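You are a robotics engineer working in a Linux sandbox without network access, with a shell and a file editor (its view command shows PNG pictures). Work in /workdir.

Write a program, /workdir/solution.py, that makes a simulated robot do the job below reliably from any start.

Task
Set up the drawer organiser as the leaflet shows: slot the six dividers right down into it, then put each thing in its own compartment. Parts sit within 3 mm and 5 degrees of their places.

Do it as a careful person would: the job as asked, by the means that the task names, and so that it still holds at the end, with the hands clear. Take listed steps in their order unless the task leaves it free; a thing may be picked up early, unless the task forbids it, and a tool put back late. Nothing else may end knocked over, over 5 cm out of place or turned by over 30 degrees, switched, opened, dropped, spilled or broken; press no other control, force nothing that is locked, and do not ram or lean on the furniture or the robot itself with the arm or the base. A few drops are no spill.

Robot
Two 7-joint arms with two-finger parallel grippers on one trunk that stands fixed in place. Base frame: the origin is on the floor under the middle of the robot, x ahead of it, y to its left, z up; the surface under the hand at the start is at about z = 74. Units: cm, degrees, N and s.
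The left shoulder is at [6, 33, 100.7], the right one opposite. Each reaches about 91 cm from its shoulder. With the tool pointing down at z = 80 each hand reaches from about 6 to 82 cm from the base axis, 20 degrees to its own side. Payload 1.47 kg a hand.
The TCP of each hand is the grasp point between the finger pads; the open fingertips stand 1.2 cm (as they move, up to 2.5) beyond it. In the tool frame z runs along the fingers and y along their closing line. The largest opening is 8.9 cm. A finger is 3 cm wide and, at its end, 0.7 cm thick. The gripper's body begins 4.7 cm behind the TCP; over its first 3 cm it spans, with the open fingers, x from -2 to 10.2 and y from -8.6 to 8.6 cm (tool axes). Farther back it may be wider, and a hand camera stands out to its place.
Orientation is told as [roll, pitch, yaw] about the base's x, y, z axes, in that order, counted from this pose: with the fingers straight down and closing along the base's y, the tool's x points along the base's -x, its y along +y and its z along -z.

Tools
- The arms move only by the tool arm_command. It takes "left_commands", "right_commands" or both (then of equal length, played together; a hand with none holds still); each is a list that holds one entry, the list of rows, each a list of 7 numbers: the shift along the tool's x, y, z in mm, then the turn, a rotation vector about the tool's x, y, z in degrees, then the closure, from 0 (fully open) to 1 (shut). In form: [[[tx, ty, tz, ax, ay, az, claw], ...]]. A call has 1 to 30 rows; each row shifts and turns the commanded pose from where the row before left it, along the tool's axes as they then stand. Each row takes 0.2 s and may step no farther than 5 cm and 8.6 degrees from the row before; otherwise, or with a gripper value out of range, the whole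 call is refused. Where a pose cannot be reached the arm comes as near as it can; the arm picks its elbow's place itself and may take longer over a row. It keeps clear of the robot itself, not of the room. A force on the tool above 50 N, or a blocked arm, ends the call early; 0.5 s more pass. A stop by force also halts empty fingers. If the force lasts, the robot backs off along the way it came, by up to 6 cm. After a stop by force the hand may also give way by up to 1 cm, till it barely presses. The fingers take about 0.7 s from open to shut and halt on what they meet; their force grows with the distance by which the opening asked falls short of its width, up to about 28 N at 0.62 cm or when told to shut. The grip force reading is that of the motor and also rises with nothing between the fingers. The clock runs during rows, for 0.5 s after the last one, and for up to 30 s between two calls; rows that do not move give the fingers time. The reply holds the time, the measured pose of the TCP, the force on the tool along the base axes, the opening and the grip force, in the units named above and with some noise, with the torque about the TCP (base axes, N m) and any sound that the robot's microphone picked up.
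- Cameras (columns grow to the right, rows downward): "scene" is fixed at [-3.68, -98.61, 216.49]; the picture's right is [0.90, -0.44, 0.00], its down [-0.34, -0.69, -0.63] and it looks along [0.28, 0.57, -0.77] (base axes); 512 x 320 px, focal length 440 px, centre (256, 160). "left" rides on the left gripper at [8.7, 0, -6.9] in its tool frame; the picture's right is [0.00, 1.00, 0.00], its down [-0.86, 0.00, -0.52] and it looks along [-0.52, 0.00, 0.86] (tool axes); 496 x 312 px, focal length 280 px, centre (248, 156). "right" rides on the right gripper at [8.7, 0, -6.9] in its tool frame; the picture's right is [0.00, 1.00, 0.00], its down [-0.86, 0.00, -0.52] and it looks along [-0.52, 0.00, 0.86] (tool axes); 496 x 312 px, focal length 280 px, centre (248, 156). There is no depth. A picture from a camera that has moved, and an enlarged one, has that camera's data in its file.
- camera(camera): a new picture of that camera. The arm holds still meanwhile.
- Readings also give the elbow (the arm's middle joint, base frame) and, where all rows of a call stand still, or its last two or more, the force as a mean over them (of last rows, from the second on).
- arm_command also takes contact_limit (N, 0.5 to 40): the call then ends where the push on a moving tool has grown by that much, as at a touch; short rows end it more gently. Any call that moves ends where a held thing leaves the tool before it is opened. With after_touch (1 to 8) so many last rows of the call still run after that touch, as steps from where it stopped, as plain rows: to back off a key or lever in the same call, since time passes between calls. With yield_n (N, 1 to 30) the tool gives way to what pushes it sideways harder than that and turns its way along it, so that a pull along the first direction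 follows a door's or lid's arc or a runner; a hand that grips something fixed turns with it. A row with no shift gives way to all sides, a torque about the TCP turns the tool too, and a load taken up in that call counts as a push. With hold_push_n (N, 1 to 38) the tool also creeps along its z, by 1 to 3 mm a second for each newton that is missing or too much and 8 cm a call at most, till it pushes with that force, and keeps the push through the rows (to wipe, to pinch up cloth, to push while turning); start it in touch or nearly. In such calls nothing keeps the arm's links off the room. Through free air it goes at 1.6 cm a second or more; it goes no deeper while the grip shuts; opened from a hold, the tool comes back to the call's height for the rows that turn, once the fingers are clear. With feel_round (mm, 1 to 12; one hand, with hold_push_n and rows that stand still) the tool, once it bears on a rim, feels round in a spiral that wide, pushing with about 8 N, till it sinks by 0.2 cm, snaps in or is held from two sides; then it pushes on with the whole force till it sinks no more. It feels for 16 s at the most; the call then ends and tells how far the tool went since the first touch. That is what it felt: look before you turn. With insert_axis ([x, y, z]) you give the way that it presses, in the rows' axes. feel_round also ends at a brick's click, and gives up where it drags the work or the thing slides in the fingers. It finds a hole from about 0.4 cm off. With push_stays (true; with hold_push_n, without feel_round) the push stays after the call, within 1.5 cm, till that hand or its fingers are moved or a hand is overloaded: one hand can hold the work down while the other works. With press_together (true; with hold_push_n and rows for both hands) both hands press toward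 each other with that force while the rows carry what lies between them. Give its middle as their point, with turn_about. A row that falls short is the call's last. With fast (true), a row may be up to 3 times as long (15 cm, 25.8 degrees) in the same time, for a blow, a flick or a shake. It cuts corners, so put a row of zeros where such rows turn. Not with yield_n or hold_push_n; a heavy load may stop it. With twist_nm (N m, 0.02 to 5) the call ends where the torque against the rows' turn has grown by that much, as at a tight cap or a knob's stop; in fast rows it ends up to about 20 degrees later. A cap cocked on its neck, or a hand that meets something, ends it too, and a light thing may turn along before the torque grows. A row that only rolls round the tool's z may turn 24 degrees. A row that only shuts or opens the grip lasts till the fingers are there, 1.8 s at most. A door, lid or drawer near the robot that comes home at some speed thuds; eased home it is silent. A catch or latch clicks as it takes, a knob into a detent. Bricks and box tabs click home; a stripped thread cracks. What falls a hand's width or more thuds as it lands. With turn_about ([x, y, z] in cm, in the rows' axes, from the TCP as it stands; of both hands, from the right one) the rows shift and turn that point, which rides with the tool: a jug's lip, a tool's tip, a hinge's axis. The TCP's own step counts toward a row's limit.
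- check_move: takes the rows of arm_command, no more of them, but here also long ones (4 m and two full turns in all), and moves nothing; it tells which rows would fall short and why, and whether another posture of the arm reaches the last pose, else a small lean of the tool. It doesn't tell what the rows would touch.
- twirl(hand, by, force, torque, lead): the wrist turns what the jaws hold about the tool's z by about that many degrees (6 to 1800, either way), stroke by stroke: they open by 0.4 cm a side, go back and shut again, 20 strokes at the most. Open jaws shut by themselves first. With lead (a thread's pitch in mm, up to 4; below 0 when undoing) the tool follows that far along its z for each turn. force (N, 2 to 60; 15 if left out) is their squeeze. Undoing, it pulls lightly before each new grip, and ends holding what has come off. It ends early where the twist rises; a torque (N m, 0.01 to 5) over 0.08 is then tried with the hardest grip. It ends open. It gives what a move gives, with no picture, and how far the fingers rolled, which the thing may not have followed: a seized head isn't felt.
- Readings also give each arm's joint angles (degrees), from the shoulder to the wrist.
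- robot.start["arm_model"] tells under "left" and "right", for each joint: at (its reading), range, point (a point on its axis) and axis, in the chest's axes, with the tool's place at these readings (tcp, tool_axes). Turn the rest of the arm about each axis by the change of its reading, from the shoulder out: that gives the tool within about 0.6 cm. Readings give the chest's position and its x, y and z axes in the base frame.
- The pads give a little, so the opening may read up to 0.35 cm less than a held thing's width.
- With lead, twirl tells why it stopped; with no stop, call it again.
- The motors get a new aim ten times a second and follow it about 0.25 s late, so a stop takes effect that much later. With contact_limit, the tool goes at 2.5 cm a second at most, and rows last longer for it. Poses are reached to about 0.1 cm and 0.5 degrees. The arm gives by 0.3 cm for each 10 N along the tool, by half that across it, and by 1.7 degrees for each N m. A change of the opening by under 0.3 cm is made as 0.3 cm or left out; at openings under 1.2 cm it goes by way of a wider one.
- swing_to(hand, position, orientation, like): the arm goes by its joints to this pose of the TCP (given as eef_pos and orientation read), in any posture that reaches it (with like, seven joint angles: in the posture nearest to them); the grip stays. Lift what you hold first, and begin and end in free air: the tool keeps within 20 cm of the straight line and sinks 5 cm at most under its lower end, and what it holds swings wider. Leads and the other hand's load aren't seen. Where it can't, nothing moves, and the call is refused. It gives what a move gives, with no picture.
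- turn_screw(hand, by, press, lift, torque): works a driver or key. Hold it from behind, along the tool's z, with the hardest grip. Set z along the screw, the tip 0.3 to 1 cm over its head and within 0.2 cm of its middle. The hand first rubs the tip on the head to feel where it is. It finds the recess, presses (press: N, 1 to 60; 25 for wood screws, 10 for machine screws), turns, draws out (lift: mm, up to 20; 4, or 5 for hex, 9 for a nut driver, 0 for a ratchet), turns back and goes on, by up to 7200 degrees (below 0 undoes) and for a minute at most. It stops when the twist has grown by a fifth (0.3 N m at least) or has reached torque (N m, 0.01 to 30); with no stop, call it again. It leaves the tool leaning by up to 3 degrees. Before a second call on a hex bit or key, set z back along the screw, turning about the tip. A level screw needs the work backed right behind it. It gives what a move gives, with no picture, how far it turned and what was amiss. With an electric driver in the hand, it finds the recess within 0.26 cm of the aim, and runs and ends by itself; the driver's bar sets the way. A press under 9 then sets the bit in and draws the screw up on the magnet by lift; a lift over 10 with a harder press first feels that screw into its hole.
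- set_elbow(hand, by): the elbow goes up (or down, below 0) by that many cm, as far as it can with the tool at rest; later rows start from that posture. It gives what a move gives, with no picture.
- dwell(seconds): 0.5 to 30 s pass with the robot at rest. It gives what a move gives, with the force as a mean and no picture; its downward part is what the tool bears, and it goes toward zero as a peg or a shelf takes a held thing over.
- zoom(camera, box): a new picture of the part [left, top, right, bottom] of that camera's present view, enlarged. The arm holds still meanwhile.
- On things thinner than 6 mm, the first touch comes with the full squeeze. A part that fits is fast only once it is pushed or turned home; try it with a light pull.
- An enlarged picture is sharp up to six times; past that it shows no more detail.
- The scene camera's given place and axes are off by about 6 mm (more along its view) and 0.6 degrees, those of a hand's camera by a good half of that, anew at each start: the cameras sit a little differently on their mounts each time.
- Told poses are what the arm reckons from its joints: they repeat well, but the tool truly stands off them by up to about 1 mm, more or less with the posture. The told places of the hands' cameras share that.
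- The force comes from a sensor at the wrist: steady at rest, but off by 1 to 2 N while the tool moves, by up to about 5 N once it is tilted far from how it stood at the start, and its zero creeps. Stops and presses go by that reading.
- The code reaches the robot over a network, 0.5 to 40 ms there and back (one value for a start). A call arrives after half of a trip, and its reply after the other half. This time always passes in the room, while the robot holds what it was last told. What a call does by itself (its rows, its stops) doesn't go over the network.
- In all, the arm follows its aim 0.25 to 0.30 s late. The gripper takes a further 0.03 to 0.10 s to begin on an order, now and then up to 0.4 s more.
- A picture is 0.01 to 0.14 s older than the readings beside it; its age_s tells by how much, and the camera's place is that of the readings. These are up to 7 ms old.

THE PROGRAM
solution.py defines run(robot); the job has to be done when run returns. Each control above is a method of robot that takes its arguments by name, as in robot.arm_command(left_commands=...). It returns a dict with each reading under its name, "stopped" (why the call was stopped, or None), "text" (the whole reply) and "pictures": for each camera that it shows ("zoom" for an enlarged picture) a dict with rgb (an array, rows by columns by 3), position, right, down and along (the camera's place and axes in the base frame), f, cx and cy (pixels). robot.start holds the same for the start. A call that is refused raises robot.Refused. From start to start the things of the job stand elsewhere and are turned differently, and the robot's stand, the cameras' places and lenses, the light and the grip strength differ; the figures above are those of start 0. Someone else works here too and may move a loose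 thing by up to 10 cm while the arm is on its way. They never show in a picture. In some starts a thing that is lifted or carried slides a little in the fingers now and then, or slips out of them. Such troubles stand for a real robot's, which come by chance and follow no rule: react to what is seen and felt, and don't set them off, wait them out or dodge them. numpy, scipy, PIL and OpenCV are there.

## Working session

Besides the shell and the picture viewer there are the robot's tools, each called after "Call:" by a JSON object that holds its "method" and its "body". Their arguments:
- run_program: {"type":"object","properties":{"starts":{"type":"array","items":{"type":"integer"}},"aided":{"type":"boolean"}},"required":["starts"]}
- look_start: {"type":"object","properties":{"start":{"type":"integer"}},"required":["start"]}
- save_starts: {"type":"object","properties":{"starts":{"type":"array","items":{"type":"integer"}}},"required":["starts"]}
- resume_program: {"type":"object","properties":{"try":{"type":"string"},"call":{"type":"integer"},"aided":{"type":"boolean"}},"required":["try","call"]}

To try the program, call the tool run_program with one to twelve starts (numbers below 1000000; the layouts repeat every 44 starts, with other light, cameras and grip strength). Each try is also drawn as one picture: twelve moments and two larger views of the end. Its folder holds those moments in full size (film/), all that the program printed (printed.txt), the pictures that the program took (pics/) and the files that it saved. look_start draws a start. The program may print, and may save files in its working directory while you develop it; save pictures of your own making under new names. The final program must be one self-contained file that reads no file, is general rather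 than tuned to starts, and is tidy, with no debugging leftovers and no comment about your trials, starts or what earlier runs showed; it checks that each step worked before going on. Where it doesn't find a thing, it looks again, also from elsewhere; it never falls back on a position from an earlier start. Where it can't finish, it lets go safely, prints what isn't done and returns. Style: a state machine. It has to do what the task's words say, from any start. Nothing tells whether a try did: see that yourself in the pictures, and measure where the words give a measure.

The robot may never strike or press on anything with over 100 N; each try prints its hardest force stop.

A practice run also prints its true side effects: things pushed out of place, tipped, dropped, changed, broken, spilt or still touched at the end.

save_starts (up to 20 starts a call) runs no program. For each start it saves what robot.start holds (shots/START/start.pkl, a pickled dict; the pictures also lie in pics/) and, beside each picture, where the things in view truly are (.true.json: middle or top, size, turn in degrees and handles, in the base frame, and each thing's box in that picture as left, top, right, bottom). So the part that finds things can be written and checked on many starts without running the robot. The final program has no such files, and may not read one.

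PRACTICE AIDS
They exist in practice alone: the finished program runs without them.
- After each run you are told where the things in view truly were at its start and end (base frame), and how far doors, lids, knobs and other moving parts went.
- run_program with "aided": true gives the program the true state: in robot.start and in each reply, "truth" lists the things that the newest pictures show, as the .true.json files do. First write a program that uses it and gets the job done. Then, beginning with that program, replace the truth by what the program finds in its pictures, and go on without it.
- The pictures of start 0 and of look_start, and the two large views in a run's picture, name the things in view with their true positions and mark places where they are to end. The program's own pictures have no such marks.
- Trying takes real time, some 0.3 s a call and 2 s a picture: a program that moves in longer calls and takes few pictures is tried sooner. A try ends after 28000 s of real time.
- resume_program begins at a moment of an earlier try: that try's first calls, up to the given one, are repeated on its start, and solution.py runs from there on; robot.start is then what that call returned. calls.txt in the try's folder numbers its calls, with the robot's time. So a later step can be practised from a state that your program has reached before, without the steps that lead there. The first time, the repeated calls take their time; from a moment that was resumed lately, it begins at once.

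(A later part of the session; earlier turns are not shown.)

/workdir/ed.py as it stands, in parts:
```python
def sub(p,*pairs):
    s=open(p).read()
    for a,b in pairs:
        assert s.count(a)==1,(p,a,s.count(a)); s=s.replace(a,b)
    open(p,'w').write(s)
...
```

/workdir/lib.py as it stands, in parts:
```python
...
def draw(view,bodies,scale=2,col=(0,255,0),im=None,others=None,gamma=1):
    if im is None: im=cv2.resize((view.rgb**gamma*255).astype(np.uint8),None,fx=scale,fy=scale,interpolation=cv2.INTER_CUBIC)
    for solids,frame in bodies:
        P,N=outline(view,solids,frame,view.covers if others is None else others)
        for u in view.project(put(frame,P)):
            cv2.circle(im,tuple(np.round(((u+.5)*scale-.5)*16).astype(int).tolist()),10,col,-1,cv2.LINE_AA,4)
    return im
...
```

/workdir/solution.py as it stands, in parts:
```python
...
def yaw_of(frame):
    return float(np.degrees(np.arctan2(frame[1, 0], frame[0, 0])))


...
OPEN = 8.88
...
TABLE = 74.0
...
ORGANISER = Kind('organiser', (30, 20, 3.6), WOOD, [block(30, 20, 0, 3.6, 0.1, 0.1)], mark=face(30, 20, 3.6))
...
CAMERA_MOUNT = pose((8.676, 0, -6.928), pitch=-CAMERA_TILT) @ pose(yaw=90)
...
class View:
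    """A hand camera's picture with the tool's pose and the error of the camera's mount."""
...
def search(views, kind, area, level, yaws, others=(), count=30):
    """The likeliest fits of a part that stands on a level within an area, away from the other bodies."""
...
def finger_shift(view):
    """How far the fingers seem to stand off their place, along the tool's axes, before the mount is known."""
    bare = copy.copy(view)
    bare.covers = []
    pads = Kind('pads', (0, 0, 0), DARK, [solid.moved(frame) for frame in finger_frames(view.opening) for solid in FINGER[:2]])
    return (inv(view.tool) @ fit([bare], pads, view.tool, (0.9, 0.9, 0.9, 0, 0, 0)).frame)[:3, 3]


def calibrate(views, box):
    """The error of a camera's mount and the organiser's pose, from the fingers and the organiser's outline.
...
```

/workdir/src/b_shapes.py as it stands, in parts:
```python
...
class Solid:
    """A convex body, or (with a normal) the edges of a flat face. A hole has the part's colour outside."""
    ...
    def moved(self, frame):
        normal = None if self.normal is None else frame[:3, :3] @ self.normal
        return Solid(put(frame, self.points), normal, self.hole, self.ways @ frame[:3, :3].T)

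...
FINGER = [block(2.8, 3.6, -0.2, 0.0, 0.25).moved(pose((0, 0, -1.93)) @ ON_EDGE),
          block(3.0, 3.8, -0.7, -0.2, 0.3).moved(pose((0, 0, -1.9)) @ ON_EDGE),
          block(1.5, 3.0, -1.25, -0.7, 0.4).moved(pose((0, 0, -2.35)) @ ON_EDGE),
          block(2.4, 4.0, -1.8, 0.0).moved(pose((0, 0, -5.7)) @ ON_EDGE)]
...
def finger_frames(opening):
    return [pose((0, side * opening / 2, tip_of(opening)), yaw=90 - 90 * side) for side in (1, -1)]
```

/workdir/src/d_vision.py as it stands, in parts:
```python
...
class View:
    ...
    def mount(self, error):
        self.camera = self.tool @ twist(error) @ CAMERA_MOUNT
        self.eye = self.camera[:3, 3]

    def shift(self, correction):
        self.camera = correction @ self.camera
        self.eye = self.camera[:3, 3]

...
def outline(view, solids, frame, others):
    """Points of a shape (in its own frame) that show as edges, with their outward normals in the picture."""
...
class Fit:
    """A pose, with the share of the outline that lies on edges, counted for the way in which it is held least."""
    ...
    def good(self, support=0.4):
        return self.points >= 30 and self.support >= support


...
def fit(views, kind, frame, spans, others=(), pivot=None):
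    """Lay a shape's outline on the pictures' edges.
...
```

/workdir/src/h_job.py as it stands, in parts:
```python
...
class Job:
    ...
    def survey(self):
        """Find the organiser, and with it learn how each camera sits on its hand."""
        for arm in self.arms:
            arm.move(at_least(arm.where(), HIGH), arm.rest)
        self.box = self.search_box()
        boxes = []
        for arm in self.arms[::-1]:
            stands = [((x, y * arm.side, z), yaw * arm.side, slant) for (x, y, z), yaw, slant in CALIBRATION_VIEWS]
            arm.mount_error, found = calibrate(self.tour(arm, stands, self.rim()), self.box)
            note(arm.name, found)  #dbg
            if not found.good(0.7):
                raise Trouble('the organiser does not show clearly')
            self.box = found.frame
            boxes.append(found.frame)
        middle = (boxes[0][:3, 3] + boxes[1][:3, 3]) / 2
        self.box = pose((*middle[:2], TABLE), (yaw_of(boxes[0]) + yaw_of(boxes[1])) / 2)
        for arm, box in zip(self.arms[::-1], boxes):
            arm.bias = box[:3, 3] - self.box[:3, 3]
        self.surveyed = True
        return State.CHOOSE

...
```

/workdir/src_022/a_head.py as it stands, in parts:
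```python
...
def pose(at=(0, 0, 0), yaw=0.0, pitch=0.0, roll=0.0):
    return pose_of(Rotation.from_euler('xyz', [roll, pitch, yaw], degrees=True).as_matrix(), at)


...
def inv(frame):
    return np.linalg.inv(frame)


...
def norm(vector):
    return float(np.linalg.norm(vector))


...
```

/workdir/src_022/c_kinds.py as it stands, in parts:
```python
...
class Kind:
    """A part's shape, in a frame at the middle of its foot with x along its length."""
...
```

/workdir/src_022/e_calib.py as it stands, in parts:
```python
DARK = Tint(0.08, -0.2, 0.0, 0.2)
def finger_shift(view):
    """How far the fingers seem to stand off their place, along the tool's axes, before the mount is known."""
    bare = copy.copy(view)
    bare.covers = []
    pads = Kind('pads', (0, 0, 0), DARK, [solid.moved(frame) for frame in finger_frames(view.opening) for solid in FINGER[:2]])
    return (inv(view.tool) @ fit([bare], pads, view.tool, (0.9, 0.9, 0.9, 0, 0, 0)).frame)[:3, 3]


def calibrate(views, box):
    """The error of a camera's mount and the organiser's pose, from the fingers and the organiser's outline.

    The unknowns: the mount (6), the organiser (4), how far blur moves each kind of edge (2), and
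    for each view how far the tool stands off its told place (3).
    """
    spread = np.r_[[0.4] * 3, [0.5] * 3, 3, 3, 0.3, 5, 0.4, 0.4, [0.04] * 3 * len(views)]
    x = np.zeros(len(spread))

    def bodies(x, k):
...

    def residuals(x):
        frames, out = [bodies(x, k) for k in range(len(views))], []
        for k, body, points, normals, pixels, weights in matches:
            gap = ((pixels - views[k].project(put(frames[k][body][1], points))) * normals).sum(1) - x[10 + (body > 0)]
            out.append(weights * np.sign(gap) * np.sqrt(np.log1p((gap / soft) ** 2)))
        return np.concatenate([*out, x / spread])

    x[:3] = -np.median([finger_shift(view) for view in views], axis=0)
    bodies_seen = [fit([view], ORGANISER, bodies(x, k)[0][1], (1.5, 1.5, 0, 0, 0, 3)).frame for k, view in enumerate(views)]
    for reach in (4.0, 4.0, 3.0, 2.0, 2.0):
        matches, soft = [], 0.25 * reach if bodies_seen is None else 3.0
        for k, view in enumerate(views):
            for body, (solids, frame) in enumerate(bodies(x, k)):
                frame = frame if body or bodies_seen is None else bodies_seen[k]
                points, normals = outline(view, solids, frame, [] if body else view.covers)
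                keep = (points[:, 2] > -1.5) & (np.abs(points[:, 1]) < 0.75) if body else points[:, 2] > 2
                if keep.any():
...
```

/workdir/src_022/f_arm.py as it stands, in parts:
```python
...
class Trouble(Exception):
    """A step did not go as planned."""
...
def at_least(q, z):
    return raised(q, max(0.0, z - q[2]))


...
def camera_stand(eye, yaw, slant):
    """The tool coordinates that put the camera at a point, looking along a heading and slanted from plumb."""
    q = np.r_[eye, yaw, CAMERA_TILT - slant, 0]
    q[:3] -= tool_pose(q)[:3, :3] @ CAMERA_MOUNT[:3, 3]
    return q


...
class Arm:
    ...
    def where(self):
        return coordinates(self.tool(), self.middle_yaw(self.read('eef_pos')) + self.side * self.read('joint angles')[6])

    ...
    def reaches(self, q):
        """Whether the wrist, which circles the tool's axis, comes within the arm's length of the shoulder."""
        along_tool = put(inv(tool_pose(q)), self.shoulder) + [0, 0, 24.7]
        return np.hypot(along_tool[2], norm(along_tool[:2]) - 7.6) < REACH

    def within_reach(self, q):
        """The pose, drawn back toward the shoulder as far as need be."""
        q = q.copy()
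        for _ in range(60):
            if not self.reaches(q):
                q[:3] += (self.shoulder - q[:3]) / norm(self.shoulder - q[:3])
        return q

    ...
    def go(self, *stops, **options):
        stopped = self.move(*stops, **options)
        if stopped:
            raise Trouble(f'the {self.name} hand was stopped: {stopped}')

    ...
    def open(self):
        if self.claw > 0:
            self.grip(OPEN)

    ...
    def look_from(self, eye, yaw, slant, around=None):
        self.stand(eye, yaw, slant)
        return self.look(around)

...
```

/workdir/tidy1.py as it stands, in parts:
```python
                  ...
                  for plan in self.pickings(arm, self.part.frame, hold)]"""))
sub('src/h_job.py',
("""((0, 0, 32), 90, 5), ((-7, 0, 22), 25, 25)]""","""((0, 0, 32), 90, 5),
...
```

```bash
cd /workdir && grep -n "def travel" -A10 src/f_arm.py; grep -n "def look_round" -A10 src/f_arm.py; cat src/e_calib.py | tail -8; grep -h calibrated runs/01[89]_start*/log.txt runs/02[01]_start*/log.txt | cut -c1-200 | head -70
```

```text
141:    def travel(self, target, height=SAFE, step=3.5):
142-        """Go up to a safe height, across and on to the target."""
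143-        self.go(at_least(self.where(), height), at_least(target, height), target, step=step)
144-        note(self.name, 'at', self.where(), 'err', self.where() - target, self.read('joint angles').astype(int), 'elbow', self.read('elbow').astype(int))  #dbg
145-        if not self.is_at(target):
146-            self.go(target, step=step)
147-        if not self.is_at(target):
148-            raise Trouble(f'the {self.name} hand did not get to its place')
149-
150-    def settle(self, target, shift=0.06, turn=0.5, tries=4):
151-        """Nudge the hand till its readings are the target's: the joints stick on small steps."""
235:    def look_round(self, point):
236-        """Pictures of a place from five sides, each as slanted as the arm's reach allows."""
237-        views = []
238-        for yaw in self.middle_yaw(point) - 10 * self.side + np.arange(-140, 141, 70):
239-            stands = [(point + 28 * (np.cos(np.radians(slant)) * UP - np.sin(np.radians(slant)) * heading(yaw)), yaw, slant + 3)
240-                      for slant in (38, 26, 14, 2, -10)]
241-            views.append(self.look_from(*next((stand for stand in stands if self.reaches(camera_stand(*stand))), stands[-1])))
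242-        return views
                    weights = np.sqrt(clear) * (0.4 if body else 0.8)
                    matches.append((k, body, points[keep], normals[keep], pixels + normals[keep] * offsets[:, None], weights))
        x, bodies_seen = least_squares(residuals, x, x_scale=spread, max_nfev=6).x, None
    gaps = residuals(x)[:-len(x)]
    weights = np.concatenate([match[5] for match in matches])
    support = float(np.mean((weights > 0.3) & (np.abs(gaps) < 1.2 * weights)))
    note('calibrated', x[:6], x[10:12], 'jitter', x[12:].std(), 'support', support)  #dbg
    return x[:6], Fit(box @ pose(x[6:9], yaw=x[9]), support, len(gaps))
c16 f5 calibrated [0.23 -0.33 0.34 -0.09 0.01 0.09] [0.21 0.63] jitter 0.02 support 0.91
c29 f10 calibrated [0.08 0.40 -0.37 -0.12 0.19 -0.21] [0.28 0.58] jitter 0.01 support 0.92
c16 f5 calibrated [-0.07 -0.02 0.20 -0.06 0.18 0.15] [0.02 0.56] jitter 0.02 support 0.88
c30 f10 calibrated [-0.41 -0.21 0.16 0.10 0.36 -0.29] [-0.10 0.66] jitter 0.01 support 0.91
c17 f5 calibrated [-0.30 -0.13 -0.20 0.05 -0.03 0.33] [0.11 0.66] jitter 0.01 support 0.89
c31 f10 calibrated [-0.24 0.43 -0.49 -0.62 -0.25 0.11] [0.20 0.55] jitter 0.02 support 0.88
c16 f5 calibrated [-0.02 0.21 -0.11 -0.09 0.17 -0.10] [-0.06 0.76] jitter 0.02 support 0.87
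c29 f10 calibrated [0.13 -0.28 0.04 0.39 0.12 0.11] [-0.02 0.46] jitter 0.03 support 0.88
c16 f5 calibrated [-0.25 -0.58 -0.37 0.07 0.26 0.11] [-0.15 0.76] jitter 0.01 support 0.92
c29 f10 calibrated [-0.25 -0.04 0.27 0.40 -0.10 -0.05] [-0.14 0.80] jitter 0.02 support 0.93
c16 f5 calibrated [-0.30 0.10 0.11 -0.01 0.07 -0.37] [0.46 0.64] jitter 0.02 support 0.90
c29 f10 calibrated [0.32 -0.05 -0.61 -0.12 0.25 0.19] [0.62 0.32] jitter 0.02 support 0.86
c16 f5 calibrated [-0.40 0.22 0.52 -0.10 -0.08 0.06] [0.04 0.51] jitter 0.02 support 0.83
c29 f10 calibrated [0.06 0.32 -0.03 -0.20 0.23 0.19] [-0.16 0.79] jitter 0.01 support 0.93
c16 f5 calibrated [-0.09 -0.05 0.18 -0.11 0.32 -0.16] [0.23 0.51] jitter 0.03 support 0.86
c30 f10 calibrated [0.22 0.32 -0.18 -0.10 0.26 -0.17] [0.09 0.60] jitter 0.01 support 0.90
c16 f5 calibrated [-0.52 -0.07 0.33 -0.03 0.22 -0.21] [-0.01 0.77] jitter 0.01 support 0.91
c29 f10 calibrated [-0.17 -0.02 0.16 -0.21 0.24 -0.26] [-0.02 0.58] jitter 0.01 support 0.89
c16 f5 calibrated [0.29 -0.16 -0.43 -0.22 0.09 -0.00] [0.13 0.35] jitter 0.02 support 0.84
c29 f10 calibrated [0.03 -0.02 0.18 -0.50 0.04 -0.08] [0.04 0.81] jitter 0.02 support 0.92
c16 f5 calibrated [-0.09 0.06 0.58 -0.27 -0.20 -0.01] [0.08 0.61] jitter 0.02 support 0.86
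c29 f10 calibrated [0.01 -0.22 -0.35 -0.07 0.15 -0.45] [-0.01 0.67] jitter 0.01 support 0.92
c16 f5 calibrated [-0.03 -0.17 -0.39 0.11 0.29 0.50] [-0.09 0.78] jitter 0.01 support 0.92
c29 f10 calibrated [0.10 0.28 -0.27 0.12 -0.12 -0.04] [0.24 0.56] jitter 0.03 support 0.88
c16 f5 calibrated [-0.02 -0.22 -0.11 0.27 -0.06 -0.18] [0.35 0.44] jitter 0.02 support 0.85
c29 f10 calibrated [-0.17 0.06 -0.45 0.01 0.26 -0.01] [0.10 0.64] jitter 0.01 support 0.88
c17 f5 calibrated [-0.31 -0.05 0.19 0.56 0.33 -0.02] [-0.14 0.70] jitter 0.01 support 0.87
c31 f10 calibrated [-0.35 -0.10 0.25 0.18 -0.27 0.03] [-0.06 0.61] jitter 0.01 support 0.88
c16 f5 calibrated [-0.26 0.05 0.26 -0.33 -0.08 -0.06] [-0.06 0.86] jitter 0.01 support 0.91
c29 f10 calibrated [0.12 0.02 -0.67 -0.34 0.27 -0.07] [0.15 0.40] jitter 0.02 support 0.88
c17 f5 calibrated [0.23 -0.03 -0.28 -0.06 0.34 0.26] [0.09 0.60] jitter 0.02 support 0.88
c30 f10 calibrated [-0.25 0.00 0.30 -0.08 -0.14 0.21] [-0.03 0.80] jitter 0.02 support 0.92
c16 f5 calibrated [-0.02 -0.22 -0.11 0.27 -0.05 -0.18] [0.31 0.44] jitter 0.02 support 0.85
c29 f10 calibrated [-0.17 0.06 -0.45 -0.02 0.24 -0.02] [0.10 0.63] jitter 0.01 support 0.87
c16 f5 calibrated [-0.12 0.07 0.30 -0.20 0.21 -0.15] [-0.01 0.83] jitter 0.02 support 0.92
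c29 f10 calibrated [-0.11 -0.21 0.38 0.27 0.02 0.03] [0.18 0.53] jitter 0.02 support 0.87
c16 f5 calibrated [-0.26 0.05 0.26 -0.34 -0.08 -0.08] [-0.06 0.88] jitter 0.01 support 0.91
c29 f10 calibrated [0.12 0.02 -0.67 -0.36 0.28 -0.09] [0.21 0.40] jitter 0.01 support 0.87
c16 f5 calibrated [0.04 -0.15 -0.70 0.10 0.14 0.23] [-0.09 0.50] jitter 0.01 support 0.88
c29 f10 calibrated [-0.41 -0.29 0.26 0.05 -0.14 0.24] [-0.08 0.84] jitter 0.02 support 0.92
c16 f5 calibrated [0.22 0.44 -0.23 -0.05 -0.12 0.24] [-0.07 0.64] jitter 0.01 support 0.90
c29 f10 calibrated [-0.09 -0.13 0.61 -0.03 0.56 -0.09] [-0.04 0.71] jitter 0.01 support 0.91
c16 f5 calibrated [0.06 0.38 0.30 -0.07 0.20 -0.19] [0.09 0.54] jitter 0.02 support 0.88
c29 f10 calibrated [-0.14 0.24 -0.55 -0.09 0.30 0.36] [-0.01 0.64] jitter 0.01 support 0.89
c16 f5 calibrated [-0.11 0.06 0.30 -0.19 0.22 -0.15] [-0.02 0.83] jitter 0.01 support 0.91
c29 f10 calibrated [-0.11 -0.21 0.38 0.28 0.03 0.03] [0.16 0.52] jitter 0.01 support 0.87
c16 f5 calibrated [-0.16 0.03 0.31 -0.17 0.35 0.10] [-0.01 0.70] jitter 0.01 support 0.88
c29 f10 calibrated [-0.10 0.09 0.13 0.12 0.20 0.26] [0.01 0.80] jitter 0.01 support 0.92
c16 f5 calibrated [-0.07 -0.02 0.20 -0.06 0.17 0.14] [0.01 0.55] jitter 0.01 support 0.87
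c30 f10 calibrated [-0.41 -0.21 0.16 0.08 0.37 -0.29] [-0.06 0.66] jitter 0.02 support 0.90
c16 f5 calibrated [-0.25 -0.58 -0.37 0.06 0.24 0.09] [-0.04 0.77] jitter 0.02 support 0.91
c29 f10 calibrated [-0.25 -0.04 0.27 0.41 -0.10 -0.05] [-0.11 0.79] jitter 0.02 support 0.94
c16 f5 calibrated [0.22 0.45 -0.23 -0.02 -0.11 0.27] [-0.06 0.65] jitter 0.01 support 0.90
c29 f10 calibrated [-0.09 -0.13 0.61 -0.02 0.58 -0.07] [-0.04 0.72] jitter 0.02 support 0.91
c16 f5 calibrated [0.30 0.06 0.10 -0.01 -0.12 -0.35] [-0.14 0.57] jitter 0.02 support 0.90
c29 f10 calibrated [-0.43 0.08 0.09 0.09 -0.25 -0.11] [-0.13 0.68] jitter 0.01 support 0.89
```

```bash
cd /workdir && python - <<'EOF'
from ed import *
sub('src/f_arm.py',
('''        """Go up to a safe height, across and on to the target."""
        self.go(at_least(self.where(), height), at_least(target, height), target, step=step)
''','''        """Go up to a safe height, across (drawn in where the straight way is out of reach) and on to the target."""
        across = np.linspace(at_least(self.where(), height), at_least(target, height), 7)
        detour = [self.within_reach(q) for q in across[1:-1] if not self.reaches(q)]
        self.go(across[0], *detour, across[-1], target, step=step)
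'''),
('''            views.append(self.look_from(*next((stand for stand in stands if self.reaches(camera_stand(*stand))), stands[-1])))
''','''            stand = next((stand for stand in stands if self.reaches(camera_stand(*stand))), stands[-1])
            with suppress(Trouble):
                views.append(self.look_from(*stand))
'''))
EOF
python build.py final; ls runs/022_start64/pics | head -44 | tr '\n' ' '; cat lib.py | head -40
cat > t35.py <<'EOF'
import sys,json,glob,numpy as np,cv2
from solution import *
d='/workdir/runs/022_start64/pics/'
fs=sorted(glob.glob(d+'*.json'))
def load(f,err=np.zeros(6)):
    j=json.load(open(f)); j['rgb']=cv2.imread(f[:-4]+'png')[...,::-1]
    R=np.column_stack([j['right'],j['down'],j['along']])@CAMERA_MOUNT[:3,:3].T
    return View(j,np.array(j['position'])-R@CAMERA_MOUNT[:3,3],OPEN,err)
fs=[f for f in fs if not f.split('/')[-1].startswith('000')]
print([f.split('/')[-1] for f in fs[:18]])
for grp in (fs[0:6],fs[6:12]):
    v0=load(grp[0]); score,found=search([v0],ORGANISER,(20,85,-40,50),TABLE,np.arange(-120,-59,2))[0]
    print('box',score,found.support,found.frame[:3,3],yaw_of(found.frame))
    views=[load(f) for f in grp[1:]]
    print('finger',np.round([finger_shift(v) for v in views],2))
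    e,f=calibrate(views,found.frame); print(np.round(e,2),f.support,f.frame[:3,3],yaw_of(f.frame))
EOF
OMP_NUM_THREADS=1 python t35.py
```

```text
1742 lines
000_left.json 000_left.png 000_right.json 000_right.png 000_scene.json 000_scene.png 005_left.json 005_left.png 010_right.json 010_right.png 013_right.json 013_right.png 016_right.json 016_right.png 018_right.json 018_right.png 021_right.json 021_right.png 026_left.json 026_left.png 032_right.json 032_right.png 034_right.json 034_right.png 037_right.json 037_right.png 039_right.json 039_right.png 042_right.json 042_right.png 048_left.json 048_left.png 051_left.json 051_left.png 054_left.json 054_left.png 056_left.json 056_left.png 059_left.json 059_left.png 062_left.json 062_left.png 065_left.json 065_left.png import glob,pickle,numpy as np,cv2,time,sys
src=''.join(open(f).read() for f in sorted(glob.glob('/workdir/src/*.py')))
open('/workdir/_all.py','w').write(src+open('/workdir/dev_tail.py').read())
import _all as S
from _all import *
from ov import tile
np.set_printoptions(precision=2,suppress=True,linewidth=190)
def draw(view,bodies,scale=2,col=(0,255,0),im=None,others=None,gamma=1):
    if im is None: im=cv2.resize((view.rgb**gamma*255).astype(np.uint8),None,fx=scale,fy=scale,interpolation=cv2.INTER_CUBIC)
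    for solids,frame in bodies:
        P,N=outline(view,solids,frame,view.covers if others is None else others)
        for u in view.project(put(frame,P)):
            cv2.circle(im,tuple(np.round(((u+.5)*scale-.5)*16).astype(int).tolist()),10,col,-1,cv2.LINE_AA,4)
    return im
def crop(im,view,P,r,scale=2):
    u=np.round(view.project(np.array(P,float))*scale).astype(int); im=np.pad(im,((r*3,r*3),(r*3,r*3),(0,0))); u=np.clip(u,-r,[im.shape[1]-5*r,im.shape[0]-5*r])+3*r
    return im[u[1]-r:u[1]+r,u[0]-r:u[0]+r]
def V(r,err=np.zeros(6)): return View(r,r['tcp'],r['width'],err)
def truth_of(R): return {t['name']:t for r in R for t in r['truth']}
def tframe(t): return pose((*t['centre'][:2],t['foot_top_z'][0]),t['yaw']+(90 if t['size'][1]>t['size'][0] else 0))
['005_left.json', '010_right.json', '013_right.json', '016_right.json', '018_right.json', '021_right.json', '026_left.json', '032_right.json', '034_right.json', '037_right.json', '039_right.json', '042_right.json', '048_left.json', '051_left.json', '054_left.json', '056_left.json', '059_left.json', '062_left.json']
box 0.49730047583580017 0.5009847904255866 [56.3227848  11.26105218 74.        ] -91.21129031844377
finger [[-0.08  0.06  0.22]
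 [-0.09  0.06  0.22]
 [ 0.47  0.34 -0.46]
 [ 0.47  0.34 -0.3 ]
 [ 0.47 -0.23 -0.31]]
[-0.55 -0.03  0.31  0.92  0.55  0.36] 0.39847068819031434 [56.03754508 11.3257771  73.85061291] -90.63435036439296
box 0.49195387959480286 0.5035315170130994 [56.33907536 11.28421336 74.        ] -91.2130088373686
finger [[-0.08  0.06  0.21]
 [ 0.46 -0.22 -0.31]
 [ 0.47  0.34 -0.46]
 [ 0.47  0.34 -0.3 ]
 [ 0.47 -0.23 -0.31]]
[-0.27 -0.01  0.25  0.32  0.41  0.38] 0.4354026845637584 [56.08891256 11.33553721 73.88718127] -91.09487985564057
```

```bash
cd /workdir && cat > t36.py <<'EOF'
from lib import *
import json
d='/workdir/runs/022_start64/pics/'
fs=[f for f in sorted(glob.glob(d+'*.json')) if not f.split('/')[-1].startswith('000')]
def load(f,err=np.zeros(6)):
    j=json.load(open(f)); j['rgb']=cv2.imread(f[:-4]+'png')[...,::-1]
    R=np.column_stack([j['right'],j['down'],j['along']])@CAMERA_MOUNT[:3,:3].T
    return View(j,np.array(j['position'])-R@CAMERA_MOUNT[:3,3],OPEN,err)
ims=[]
for f in fs[1:5]:
    v=load(f); ims.append(draw(v,v.covers,scale=2,others=[],gamma=.6)[...,::-1])
    print(v.focal)
cv2.imwrite('pics/v.png',np.vstack([np.hstack(ims[:2]),np.hstack(ims[2:])]))
EOF
OMP_NUM_THREADS=1 python t36.py
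```

```text
279.9
279.9
279.9
279.9
```

View /workdir/pics/v.png

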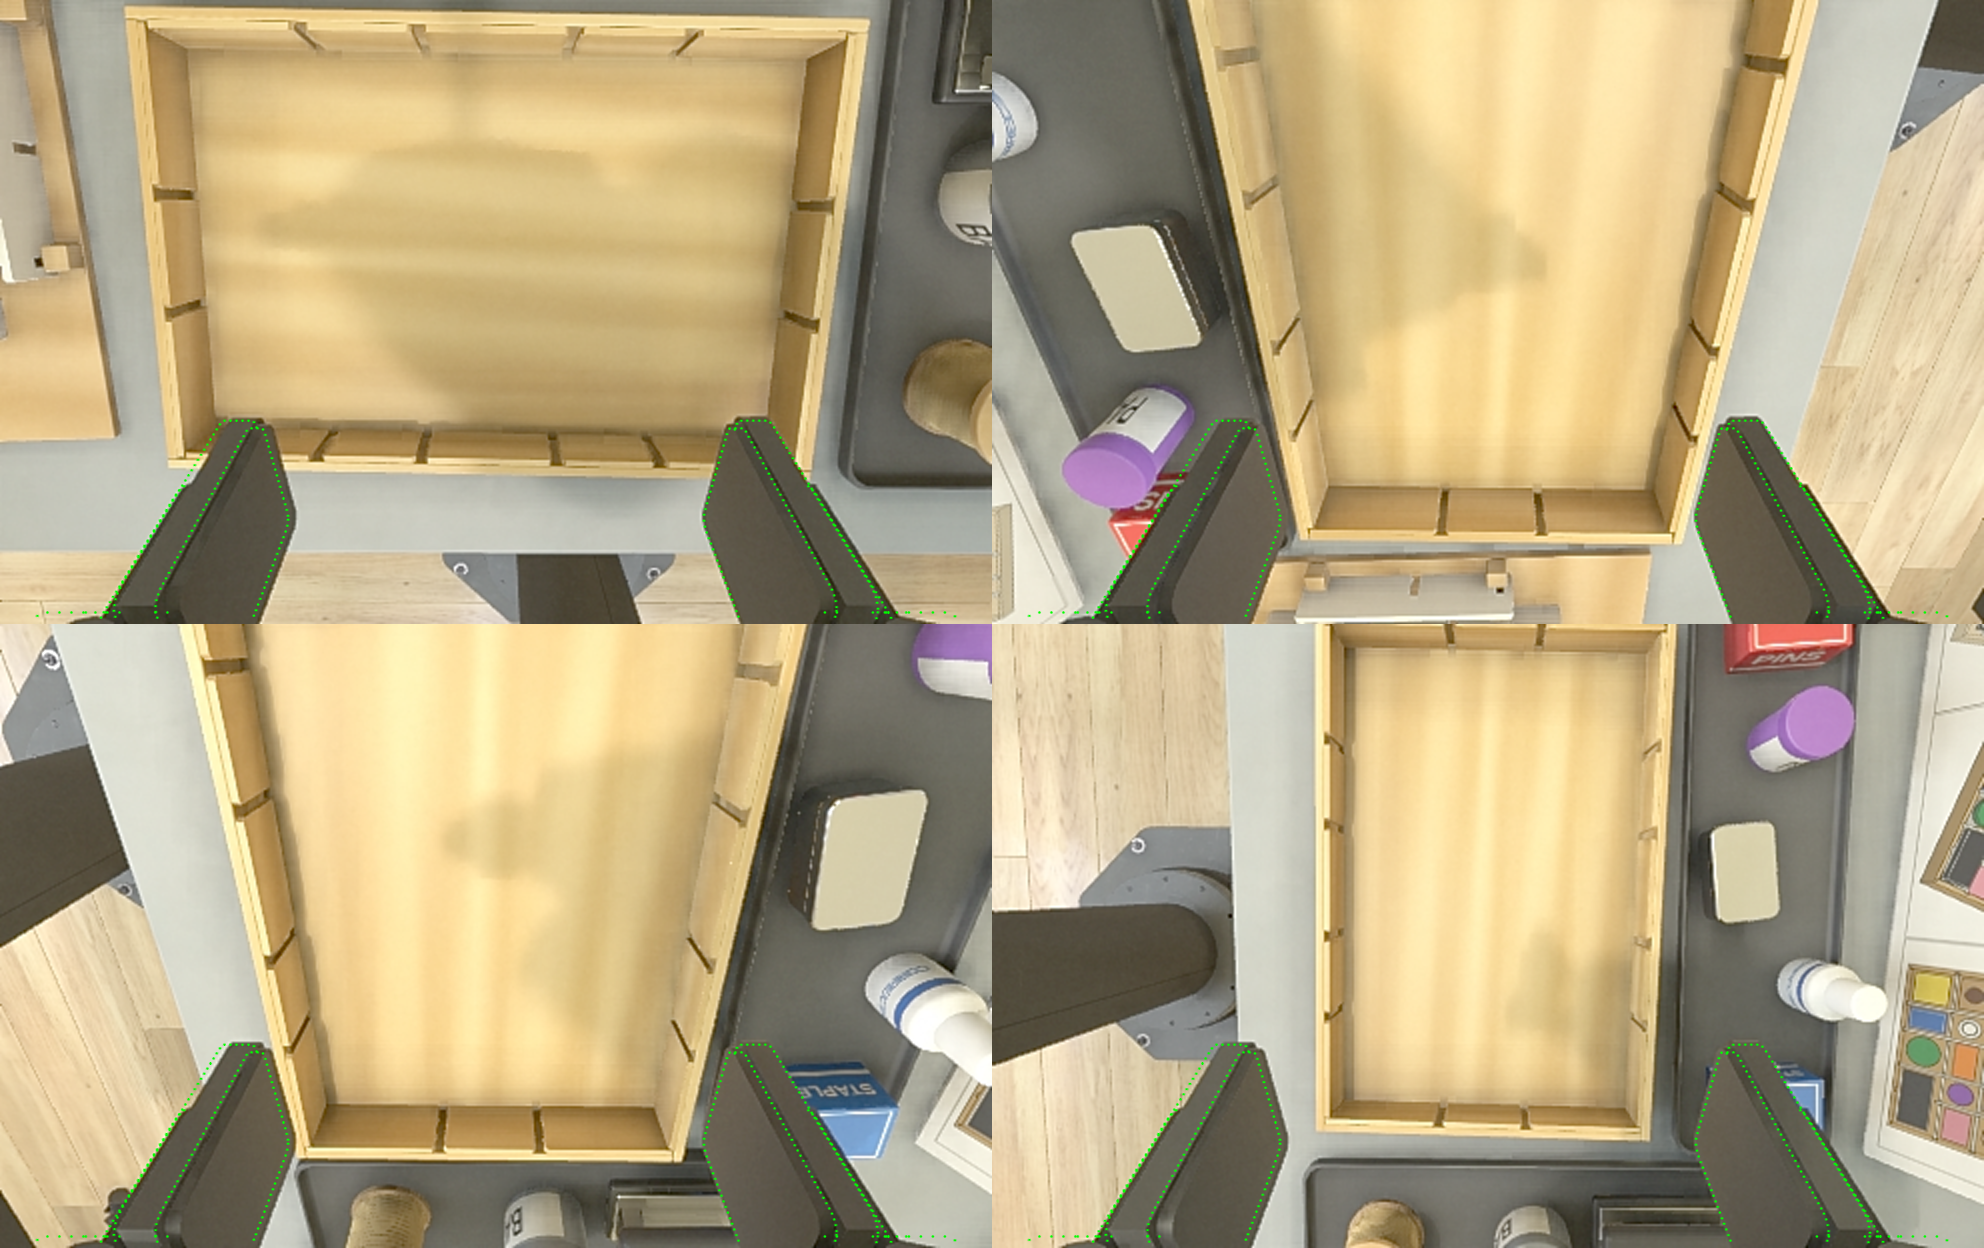

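```bash
cd /workdir && cat > t37.py <<'EOF'
from lib import *
import json,re,os
from multiprocessing import Pool
def load(f,err=np.zeros(6)):
    j=json.load(open(f)); j['rgb']=cv2.imread(f[:-4]+'png')[...,::-1]
    R=np.column_stack([j['right'],j['down'],j['along']])@CAMERA_MOUNT[:3,:3].T
    return View(j,np.array(j['position'])-R@CAMERA_MOUNT[:3,3],OPEN,err)
def new_shift(views,spans=(0.3,0.6,0.9),hull=True):
    bare=[copy.copy(v) for v in views]
    for v in bare: v.covers=[]; v.shift(inv(v.tool))
    finger=[Solid(np.vstack([s.points for s in FINGER[:2]]))] if hull else FINGER[:2]
    pads=Kind('pads',(0,0,0),DARK,[s.moved(fr) for fr in finger_frames(views[0].opening) for s in finger])
    return [fit(bare,pads,np.eye(4),(s,s,s,0,0,0)) for s in spans]
def job(d):
    fs=[f for f in sorted(glob.glob(d+'/pics/*.json')) if not os.path.basename(f).startswith('000')]
    out=[]
    for grp in (fs[1:6],fs[6:11]):
        if len({f.split('_')[-1] for f in grp})>1: continue
        views=[load(f) for f in grp]
        old=np.median([finger_shift(v) for v in views],axis=0)
        t=time.time(); r=new_shift(views); t=time.time()-t
        out.append('%s old %s | %s %.1fs'%(os.path.basename(d),old,' '.join('%s %.2f'%(f.frame[:3,3],f.support) for f in r),t))
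    return out
if __name__=='__main__':
    ds=sorted(glob.glob('runs/022_start*')+glob.glob('runs/018_start*')+glob.glob('runs/021_start*'))
    with Pool(2) as p:
        for o in p.imap(job,ds): print('\n'.join(o))
EOF
OMP_NUM_THREADS=1 python t37.py
```

```text
018_start20 old [-0.2   0.33 -0.29] | [-0.2   0.32 -0.29] 0.60 [-0.2   0.32 -0.29] 0.60 [-0.2   0.32 -0.29] 0.60 0.5s
018_start20 old [ 0.08 -0.41  0.42] | [ 0.34 -0.18  0.01] 0.29 [ 0.05 -0.33  0.28] 0.28 [ 0.05 -0.33  0.28] 0.28 0.5s
018_start21 old [ 0.23  0.03 -0.16] | [ 0.09  0.02 -0.15] 0.48 [ 0.09  0.02 -0.15] 0.48 [ 0.09  0.02 -0.15] 0.48 0.3s
018_start21 old [ 0.45  0.21 -0.11] | [ 0.32  0.2  -0.11] 0.16 [ 0.47  0.22 -0.11] 0.40 [ 0.47  0.22 -0.11] 0.40 0.3s
018_start22 old [0.46 0.13 0.22] | [0.34 0.13 0.23] 0.33 [0.34 0.13 0.23] 0.33 [0.34 0.13 0.23] 0.33 0.3s
018_start22 old [ 0.36 -0.39  0.38] | [ 0.04 -0.11 -0.11] 0.23 [ 0.28 -0.46  0.51] 0.27 [ 0.28 -0.46  0.51] 0.27 0.5s
018_start23 old [ 0.18 -0.21  0.15] | [ 0.07 -0.21  0.15] 0.47 [ 0.07 -0.21  0.15] 0.47 [ 0.07 -0.21  0.15] 0.47 0.5s
018_start23 old [ 0.05  0.27 -0.08] | [-0.13  0.31 -0.02] 0.40 [-0.13  0.31 -0.02] 0.40 [-0.13  0.31 -0.02] 0.40 0.5s
018_start24 old [0.35 0.58 0.35] | [ 0.05  0.27 -0.08] 0.27 [0.39 0.51 0.32] 0.31 [0.39 0.51 0.32] 0.31 0.5s
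018_start24 old [ 0.34  0.07 -0.21] | [ 0.29  0.04 -0.24] 0.56 [ 0.29  0.04 -0.24] 0.56 [ 0.29  0.04 -0.23] 0.58 0.3s
018_start25 old [ 0.4  -0.15 -0.14] | [ 0.3  -0.1  -0.07] 0.35 [ 0.38 -0.07 -0.12] 0.37 [ 0.32 -0.1  -0.06] 0.37 0.5s
018_start25 old [-0.14  0.04  0.51] | [-0.12  0.06 -0.21] 0.11 [-0.21  0.12  0.46] 0.21 [-0.21 -0.01  0.53] 0.32 0.5s
018_start26 old [ 0.49 -0.22 -0.51] | [ 0.1   0.03 -0.06] 0.35 [ 0.44 -0.23 -0.5 ] 0.48 [ 0.44 -0.23 -0.5 ] 0.48 0.3s
018_start26 old [ 0.04 -0.34  0.05] | [-0.01 -0.32  0.06] 0.55 [-0.03 -0.33  0.08] 0.52 [ 0.04 -0.34  0.07] 0.39 0.3s
018_start27 old [ 0.25  0.05 -0.15] | [ 0.11  0.05 -0.16] 0.45 [ 0.18 -0.01 -0.25] 0.47 [ 0.25  0.04 -0.15] 0.38 0.4s
018_start27 old [-0.05 -0.33  0.21] | [-0.01 -0.29  0.15] 0.21 [-0.18 -0.33  0.21] 0.50 [-0.18 -0.33  0.21] 0.50 0.3s
018_start28 old [ 0.62  0.03 -0.36] | [ 0.09  0.23 -0.02] 0.45 [ 0.57  0.07 -0.29] 0.46 [ 0.65  0.06 -0.31] 0.35 0.5s
018_start28 old [ 0.27 -0.03 -0.2 ] | [ 0.2   0.01 -0.13] 0.49 [ 0.2   0.01 -0.13] 0.49 [ 0.2   0.01 -0.13] 0.49 0.3s
018_start29 old [-0.18  0.15  0.4 ] | [-0.27  0.14  0.44] 0.40 [-0.27  0.14  0.44] 0.40 [-0.27  0.14  0.44] 0.40 0.3s
018_start29 old [ 0.09 -0.01 -0.14] | [-0.03 -0.01 -0.14] 0.43 [-0.03 -0.01 -0.14] 0.43 [ 0.03  0.02 -0.18] 0.58 0.3s
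018_start30 old [ 0.18 -0.07 -0.59] | [ 0.13 -0.06  0.11] 0.19 [ 0.12 -0.07 -0.55] 0.55 [ 0.12 -0.07 -0.55] 0.54 0.3s
018_start30 old [0.08 0.22 0.39] | [0.03 0.21 0.4 ] 0.36 [0.03 0.21 0.4 ] 0.36 [0.03 0.21 0.4 ] 0.37 0.4s
018_start31 old [0.21 0.18 0.44] | [0.16 0.13 0.35] 0.31 [0.16 0.13 0.35] 0.30 [0.09 0.18 0.44] 0.34 0.3s
018_start31 old [-0.01 -0.23  0.24] | [-0.07 -0.27  0.31] 0.43 [-0.07 -0.27  0.31] 0.43 [-0.07 -0.27  0.31] 0.43 0.3s
021_start13 old [ 0.23 -0.1  -0.33] | [ 0.23 -0.12 -0.33] 0.55 [ 0.23 -0.12 -0.33] 0.56 [ 0.17 -0.07 -0.25] 0.62 0.3s
021_start13 old [ 0.2   0.25 -0.4 ] | [ 0.13  0.23 -0.36] 0.45 [ 0.13  0.23 -0.36] 0.45 [ 0.13  0.23 -0.36] 0.46 0.5s
021_start18 old [ 0.27 -0.03 -0.31] | [ 0.2  -0.04 -0.26] 0.44 [ 0.2  -0.04 -0.26] 0.44 [ 0.19 -0.04 -0.26] 0.44 0.3s
021_start18 old [ 0.15 -0.09 -0.08] | [ 0.15 -0.08 -0.08] 0.55 [ 0.15 -0.08 -0.08] 0.55 [ 0.15 -0.08 -0.08] 0.55 0.3s
021_start21 old [ 0.23  0.03 -0.16] | [ 0.09  0.02 -0.15] 0.46 [ 0.09  0.02 -0.15] 0.46 [ 0.09  0.02 -0.15] 0.46 0.5s
021_start21 old [ 0.45  0.21 -0.11] | [ 0.32  0.2  -0.12] 0.14 [ 0.47  0.22 -0.11] 0.39 [ 0.47  0.22 -0.11] 0.39 0.3s
021_start24 old [0.35 0.59 0.35] | [ 0.05  0.27 -0.08] 0.27 [0.39 0.51 0.32] 0.31 [0.39 0.51 0.32] 0.31 0.3s
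021_start24 old [ 0.34  0.07 -0.22] | [ 0.24  0.07 -0.21] 0.47 [ 0.24  0.07 -0.21] 0.47 [ 0.27  0.05 -0.21] 0.54 0.3s
021_start4 old [-0.12 -0.45  0.27] | [ 0.13 -0.21 -0.13] 0.39 [-0.18 -0.44  0.26] 0.44 [-0.18 -0.44  0.26] 0.44 0.3s
021_start4 old [ 0.14  0.13 -0.58] | [ 0.14  0.13 -0.23] 0.24 [ 0.14  0.13 -0.58] 0.60 [ 0.14  0.13 -0.58] 0.60 0.3s
021_start9 old [-0.19 -0.07 -0.13] | [-0.25 -0.07 -0.07] 0.64 [-0.25 -0.07 -0.07] 0.64 [-0.25 -0.07 -0.07] 0.63 0.3s
021_start9 old [ 0.56 -0.07 -0.05] | [0.13 0.17 0.29] 0.27 [ 0.45 -0.07 -0.05] 0.44 [ 0.55 -0.07 -0.05] 0.27 0.3s
022_start47 old [ 0.16 -0.18  0.1 ] | [ 0.15 -0.16  0.06] 0.39 [ 0.15 -0.16  0.06] 0.39 [ 0.05 -0.19  0.12] 0.36 0.3s
022_start47 old [0.11 0.1  0.3 ] | [-0.03  0.09  0.31] 0.41 [-0.03  0.09  0.31] 0.41 [0.04 0.05 0.24] 0.37 0.3s
022_start55 old [ 0.49  0.11 -0.8 ] | [ 0.1  -0.19 -0.29] 0.35 [ 0.58  0.08 -0.47] 0.15 [ 0.49  0.11 -0.8 ] 0.43 0.3s
022_start55 old [ 0.4   0.1  -0.02] | [0.3  0.09 0.05] 0.37 [0.44 0.06 0.02] 0.27 [ 0.36  0.12 -0.03] 0.32 0.3s
022_start64 old [ 0.47  0.06 -0.3 ] | [-0.08  0.06  0.22] 0.40 [-0.08  0.06  0.22] 0.40 [-0.08  0.06  0.22] 0.40 0.3s
022_start71 old [0.26 0.27 0.26] | [0.16 0.27 0.37] 0.39 [0.16 0.27 0.37] 0.39 [0.16 0.27 0.37] 0.39 0.3s
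022_start71 old [-0.1   0.01  0.15] | [-0.11  0.02  0.15] 0.47 [-0.11  0.02  0.15] 0.47 [-0.11  0.02  0.15] 0.47 0.3s
```

```bash
cd /workdir && python - <<'EOF'
from ed import *
sub('src/e_calib.py',
('''    bare.covers = []
''','''    bare.covers = []
    bare.mount(np.zeros(6))
'''),
('''def calibrate(views, box):
''','''def adjust(views, box, shift):
'''),
('''    x[:3] = -np.median([finger_shift(view) for view in views], axis=0)
''','''    x[:3] = -shift
'''),
('''    return x[:6], Fit(box @ pose(x[6:9], yaw=x[9]), support, len(gaps))
''','''    return x[:6], Fit(box @ pose(x[6:9], yaw=x[9]), support, len(gaps))


def calibrate(views, box):
    """Adjust from one guess after another till it fits well: a finger's inner edges can pass for its outline."""
    shifts, tries = [finger_shift(view) for view in views], []
    for shift in (np.median(shifts, axis=0), np.zeros(3), *shifts):
        tries.append(adjust(views, box, shift))
        if tries[-1][1].good(0.8):
            break
    return max(tries, key=lambda result: result[1].support)
'''))
sub('src/h_job.py',
('''            arm.mount_error, found = calibrate(''','''            error, found = calibrate('''),
('''                raise Trouble('the organiser does not show clearly')
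            self.box = found.frame
''','''                raise Trouble('the organiser does not show clearly')
            arm.mount_error, self.box = error, found.frame
'''))
EOF
cat > t38.py <<'EOF'
from lib import *
import json,re,os
from multiprocessing import Pool
S.note=lambda *a:None
def load(f,err=np.zeros(6)):
    j=json.load(open(f)); j['rgb']=cv2.imread(f[:-4]+'png')[...,::-1]
    R=np.column_stack([j['right'],j['down'],j['along']])@CAMERA_MOUNT[:3,:3].T
    return View(j,np.array(j['position'])-R@CAMERA_MOUNT[:3,3],OPEN,err)
def job(d):
    fs=[f for f in sorted(glob.glob(d+'/pics/*.json')) if not os.path.basename(f).startswith('000')]
    out=[]
    box=search([load(fs[0])],ORGANISER,(20,85,-40,50),TABLE,np.arange(-120,-59,2))[0][1].frame
    for grp in (fs[1:6],fs[6:11] if '64' not in d else fs[12:17]):
        views=[load(f) for f in grp]
        sh=[finger_shift(v) for v in views]; t=time.time()
        r=[adjust(views,box,s) for s in (np.median(sh,axis=0),np.zeros(3),np.array([.4,.3,-.3]),np.array([-.4,-.3,.3]))]
        best=max(r,key=lambda r:r[1].support)
        out.append('%s best %s | %s %.1fs'%(os.path.basename(d),best[0],' '.join('%.2f(%.2f)'%(f.support,norm(e[:3]-best[0][:3])) for e,f in r),(time.time()-t)/4))
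    return out
if __name__=='__main__':
    ds=sorted(glob.glob('runs/022_start*')+glob.glob('runs/018_start*'))
    with Pool(2) as p:
        for o in p.imap(job,ds): print('\n'.join(o),flush=True)
EOF
OMP_NUM_THREADS=1 python t38.py
```

```text
018_start20 best [ 0.24 -0.33  0.32 -0.08  0.    0.08] | 0.91(0.00) 0.69(0.25) 0.91(0.00) 0.70(1.01) 0.9s
018_start20 best [ 0.09  0.4  -0.38 -0.12  0.2  -0.19] | 0.92(0.00) 0.55(0.57) 0.39(0.96) 0.92(0.00) 0.8s
018_start21 best [-0.06 -0.02  0.18 -0.05  0.18  0.15] | 0.88(0.00) 0.88(0.00) 0.88(0.00) 0.63(0.91) 0.7s
018_start21 best [-0.41 -0.21  0.15  0.09  0.38 -0.3 ] | 0.90(0.00) 0.74(0.18) 0.90(0.00) 0.59(0.95) 0.8s
018_start22 best [-0.31 -0.13 -0.19  0.07  0.    0.34] | 0.89(0.00) 0.84(0.01) 0.49(0.52) 0.75(0.22) 0.7s
018_start22 best [-0.25  0.43 -0.48 -0.61 -0.24  0.11] | 0.88(0.00) 0.39(0.49) 0.37(0.84) 0.88(0.00) 0.8s
018_start23 best [-0.02  0.21 -0.11 -0.11  0.18 -0.1 ] | 0.87(0.00) 0.87(0.00) 0.56(0.42) 0.87(0.00) 1.0s
018_start23 best [ 0.13 -0.28  0.04  0.39  0.13  0.11] | 0.88(0.00) 0.75(0.23) 0.84(0.00) 0.56(0.87) 0.8s
018_start24 best [-0.24 -0.58 -0.38  0.06  0.25  0.09] | 0.92(0.00) 0.57(0.36) 0.64(0.16) 0.56(0.54) 0.7s
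018_start24 best [-0.24 -0.04  0.26  0.4  -0.11 -0.05] | 0.93(0.00) 0.80(0.01) 0.70(0.26) 0.71(0.92) 0.8s
018_start25 best [-0.3   0.1   0.11 -0.01  0.08 -0.37] | 0.90(0.00) 0.89(0.00) 0.59(0.36) 0.68(0.65) 0.8s
018_start25 best [ 0.32 -0.05 -0.61 -0.13  0.26  0.18] | 0.86(0.00) 0.66(0.34) 0.56(0.93) 0.60(0.22) 1.2s
018_start26 best [-0.41  0.22  0.52 -0.09 -0.07  0.08] | 0.82(0.00) 0.65(0.57) 0.58(0.47) 0.51(1.03) 0.8s
018_start26 best [ 0.06  0.32 -0.03 -0.18  0.23  0.21] | 0.93(0.00) 0.70(0.23) 0.59(0.52) 0.93(0.00) 0.9s
018_start27 best [-0.09 -0.05  0.18 -0.11  0.32 -0.16] | 0.86(0.00) 0.86(0.00) 0.76(0.08) 0.63(0.64) 0.9s
018_start27 best [ 0.22  0.33 -0.18 -0.08  0.26 -0.16] | 0.90(0.00) 0.67(0.24) 0.72(0.26) 0.90(0.00) 1.2s
018_start28 best [-0.52 -0.07  0.34 -0.06  0.24 -0.22] | 0.91(0.00) 0.66(0.55) 0.76(0.13) 0.65(0.93) 1.2s
018_start28 best [-0.17 -0.02  0.16 -0.23  0.25 -0.27] | 0.89(0.00) 0.89(0.00) 0.70(0.24) 0.64(1.02) 1.1s
018_start29 best [ 0.28 -0.16 -0.42 -0.24  0.1  -0.  ] | 0.85(0.00) 0.79(0.02) 0.41(0.97) 0.68(0.20) 1.1s
018_start29 best [ 0.02 -0.02  0.19 -0.48  0.06 -0.07] | 0.93(0.00) 0.93(0.00) 0.79(0.10) 0.71(0.54) 1.2s
018_start30 best [-0.09  0.06  0.58 -0.26 -0.18 -0.  ] | 0.86(0.00) 0.56(0.79) 0.56(0.31) 0.64(1.10) 1.1s
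018_start30 best [ 0.01 -0.22 -0.35 -0.09  0.17 -0.46] | 0.92(0.00) 0.92(0.00) 0.49(0.68) 0.62(0.34) 1.1s
018_start31 best [-0.03 -0.17 -0.39  0.11  0.29  0.5 ] | 0.92(0.00) 0.55(0.19) 0.47(0.70) 0.68(0.47) 1.1s
018_start31 best [ 0.1   0.28 -0.27  0.1  -0.11 -0.06] | 0.89(0.00) 0.64(0.12) 0.45(0.90) 0.89(0.00) 0.8s
022_start47 best [-0.06  0.22 -0.07  0.37  0.23 -0.25] | 0.89(0.00) 0.89(0.00) 0.48(0.56) 0.73(0.21) 1.1s
022_start47 best [ 0.06 -0.08 -0.28 -0.    0.2   0.39] | 0.89(0.00) 0.89(0.00) 0.58(0.65) 0.72(0.22) 1.2s
022_start55 best [-0.46 -0.1   0.83  0.16  0.12  0.01] | 0.88(0.00) 0.53(0.88) 0.67(0.50) 0.57(1.43) 0.8s
022_start55 best [-0.3  -0.07  0.    0.01 -0.02 -0.18] | 0.90(0.00) 0.78(0.23) 0.65(0.12) 0.66(0.83) 0.9s
022_start64 best [ 0.13 -0.05 -0.18  0.19  0.28  0.28] | 0.40(0.84) 0.90(0.00) 0.64(0.56) 0.79(0.09) 1.1s
022_start64 best [-0.01 -0.2  -0.51 -0.21 -0.2  -0.08] | 0.92(0.00) 0.45(0.57) 0.44(0.94) 0.67(0.34) 1.2s
022_start71 best [-0.13 -0.27 -0.34  0.01 -0.24 -0.16] | 0.90(0.00) 0.67(0.17) 0.72(0.34) 0.68(0.41) 0.8s
022_start71 best [ 0.16 -0.01 -0.11 -0.03  0.11  0.24] | 0.88(0.00) 0.88(0.00) 0.67(0.04) 0.70(0.25) 0.9s
```

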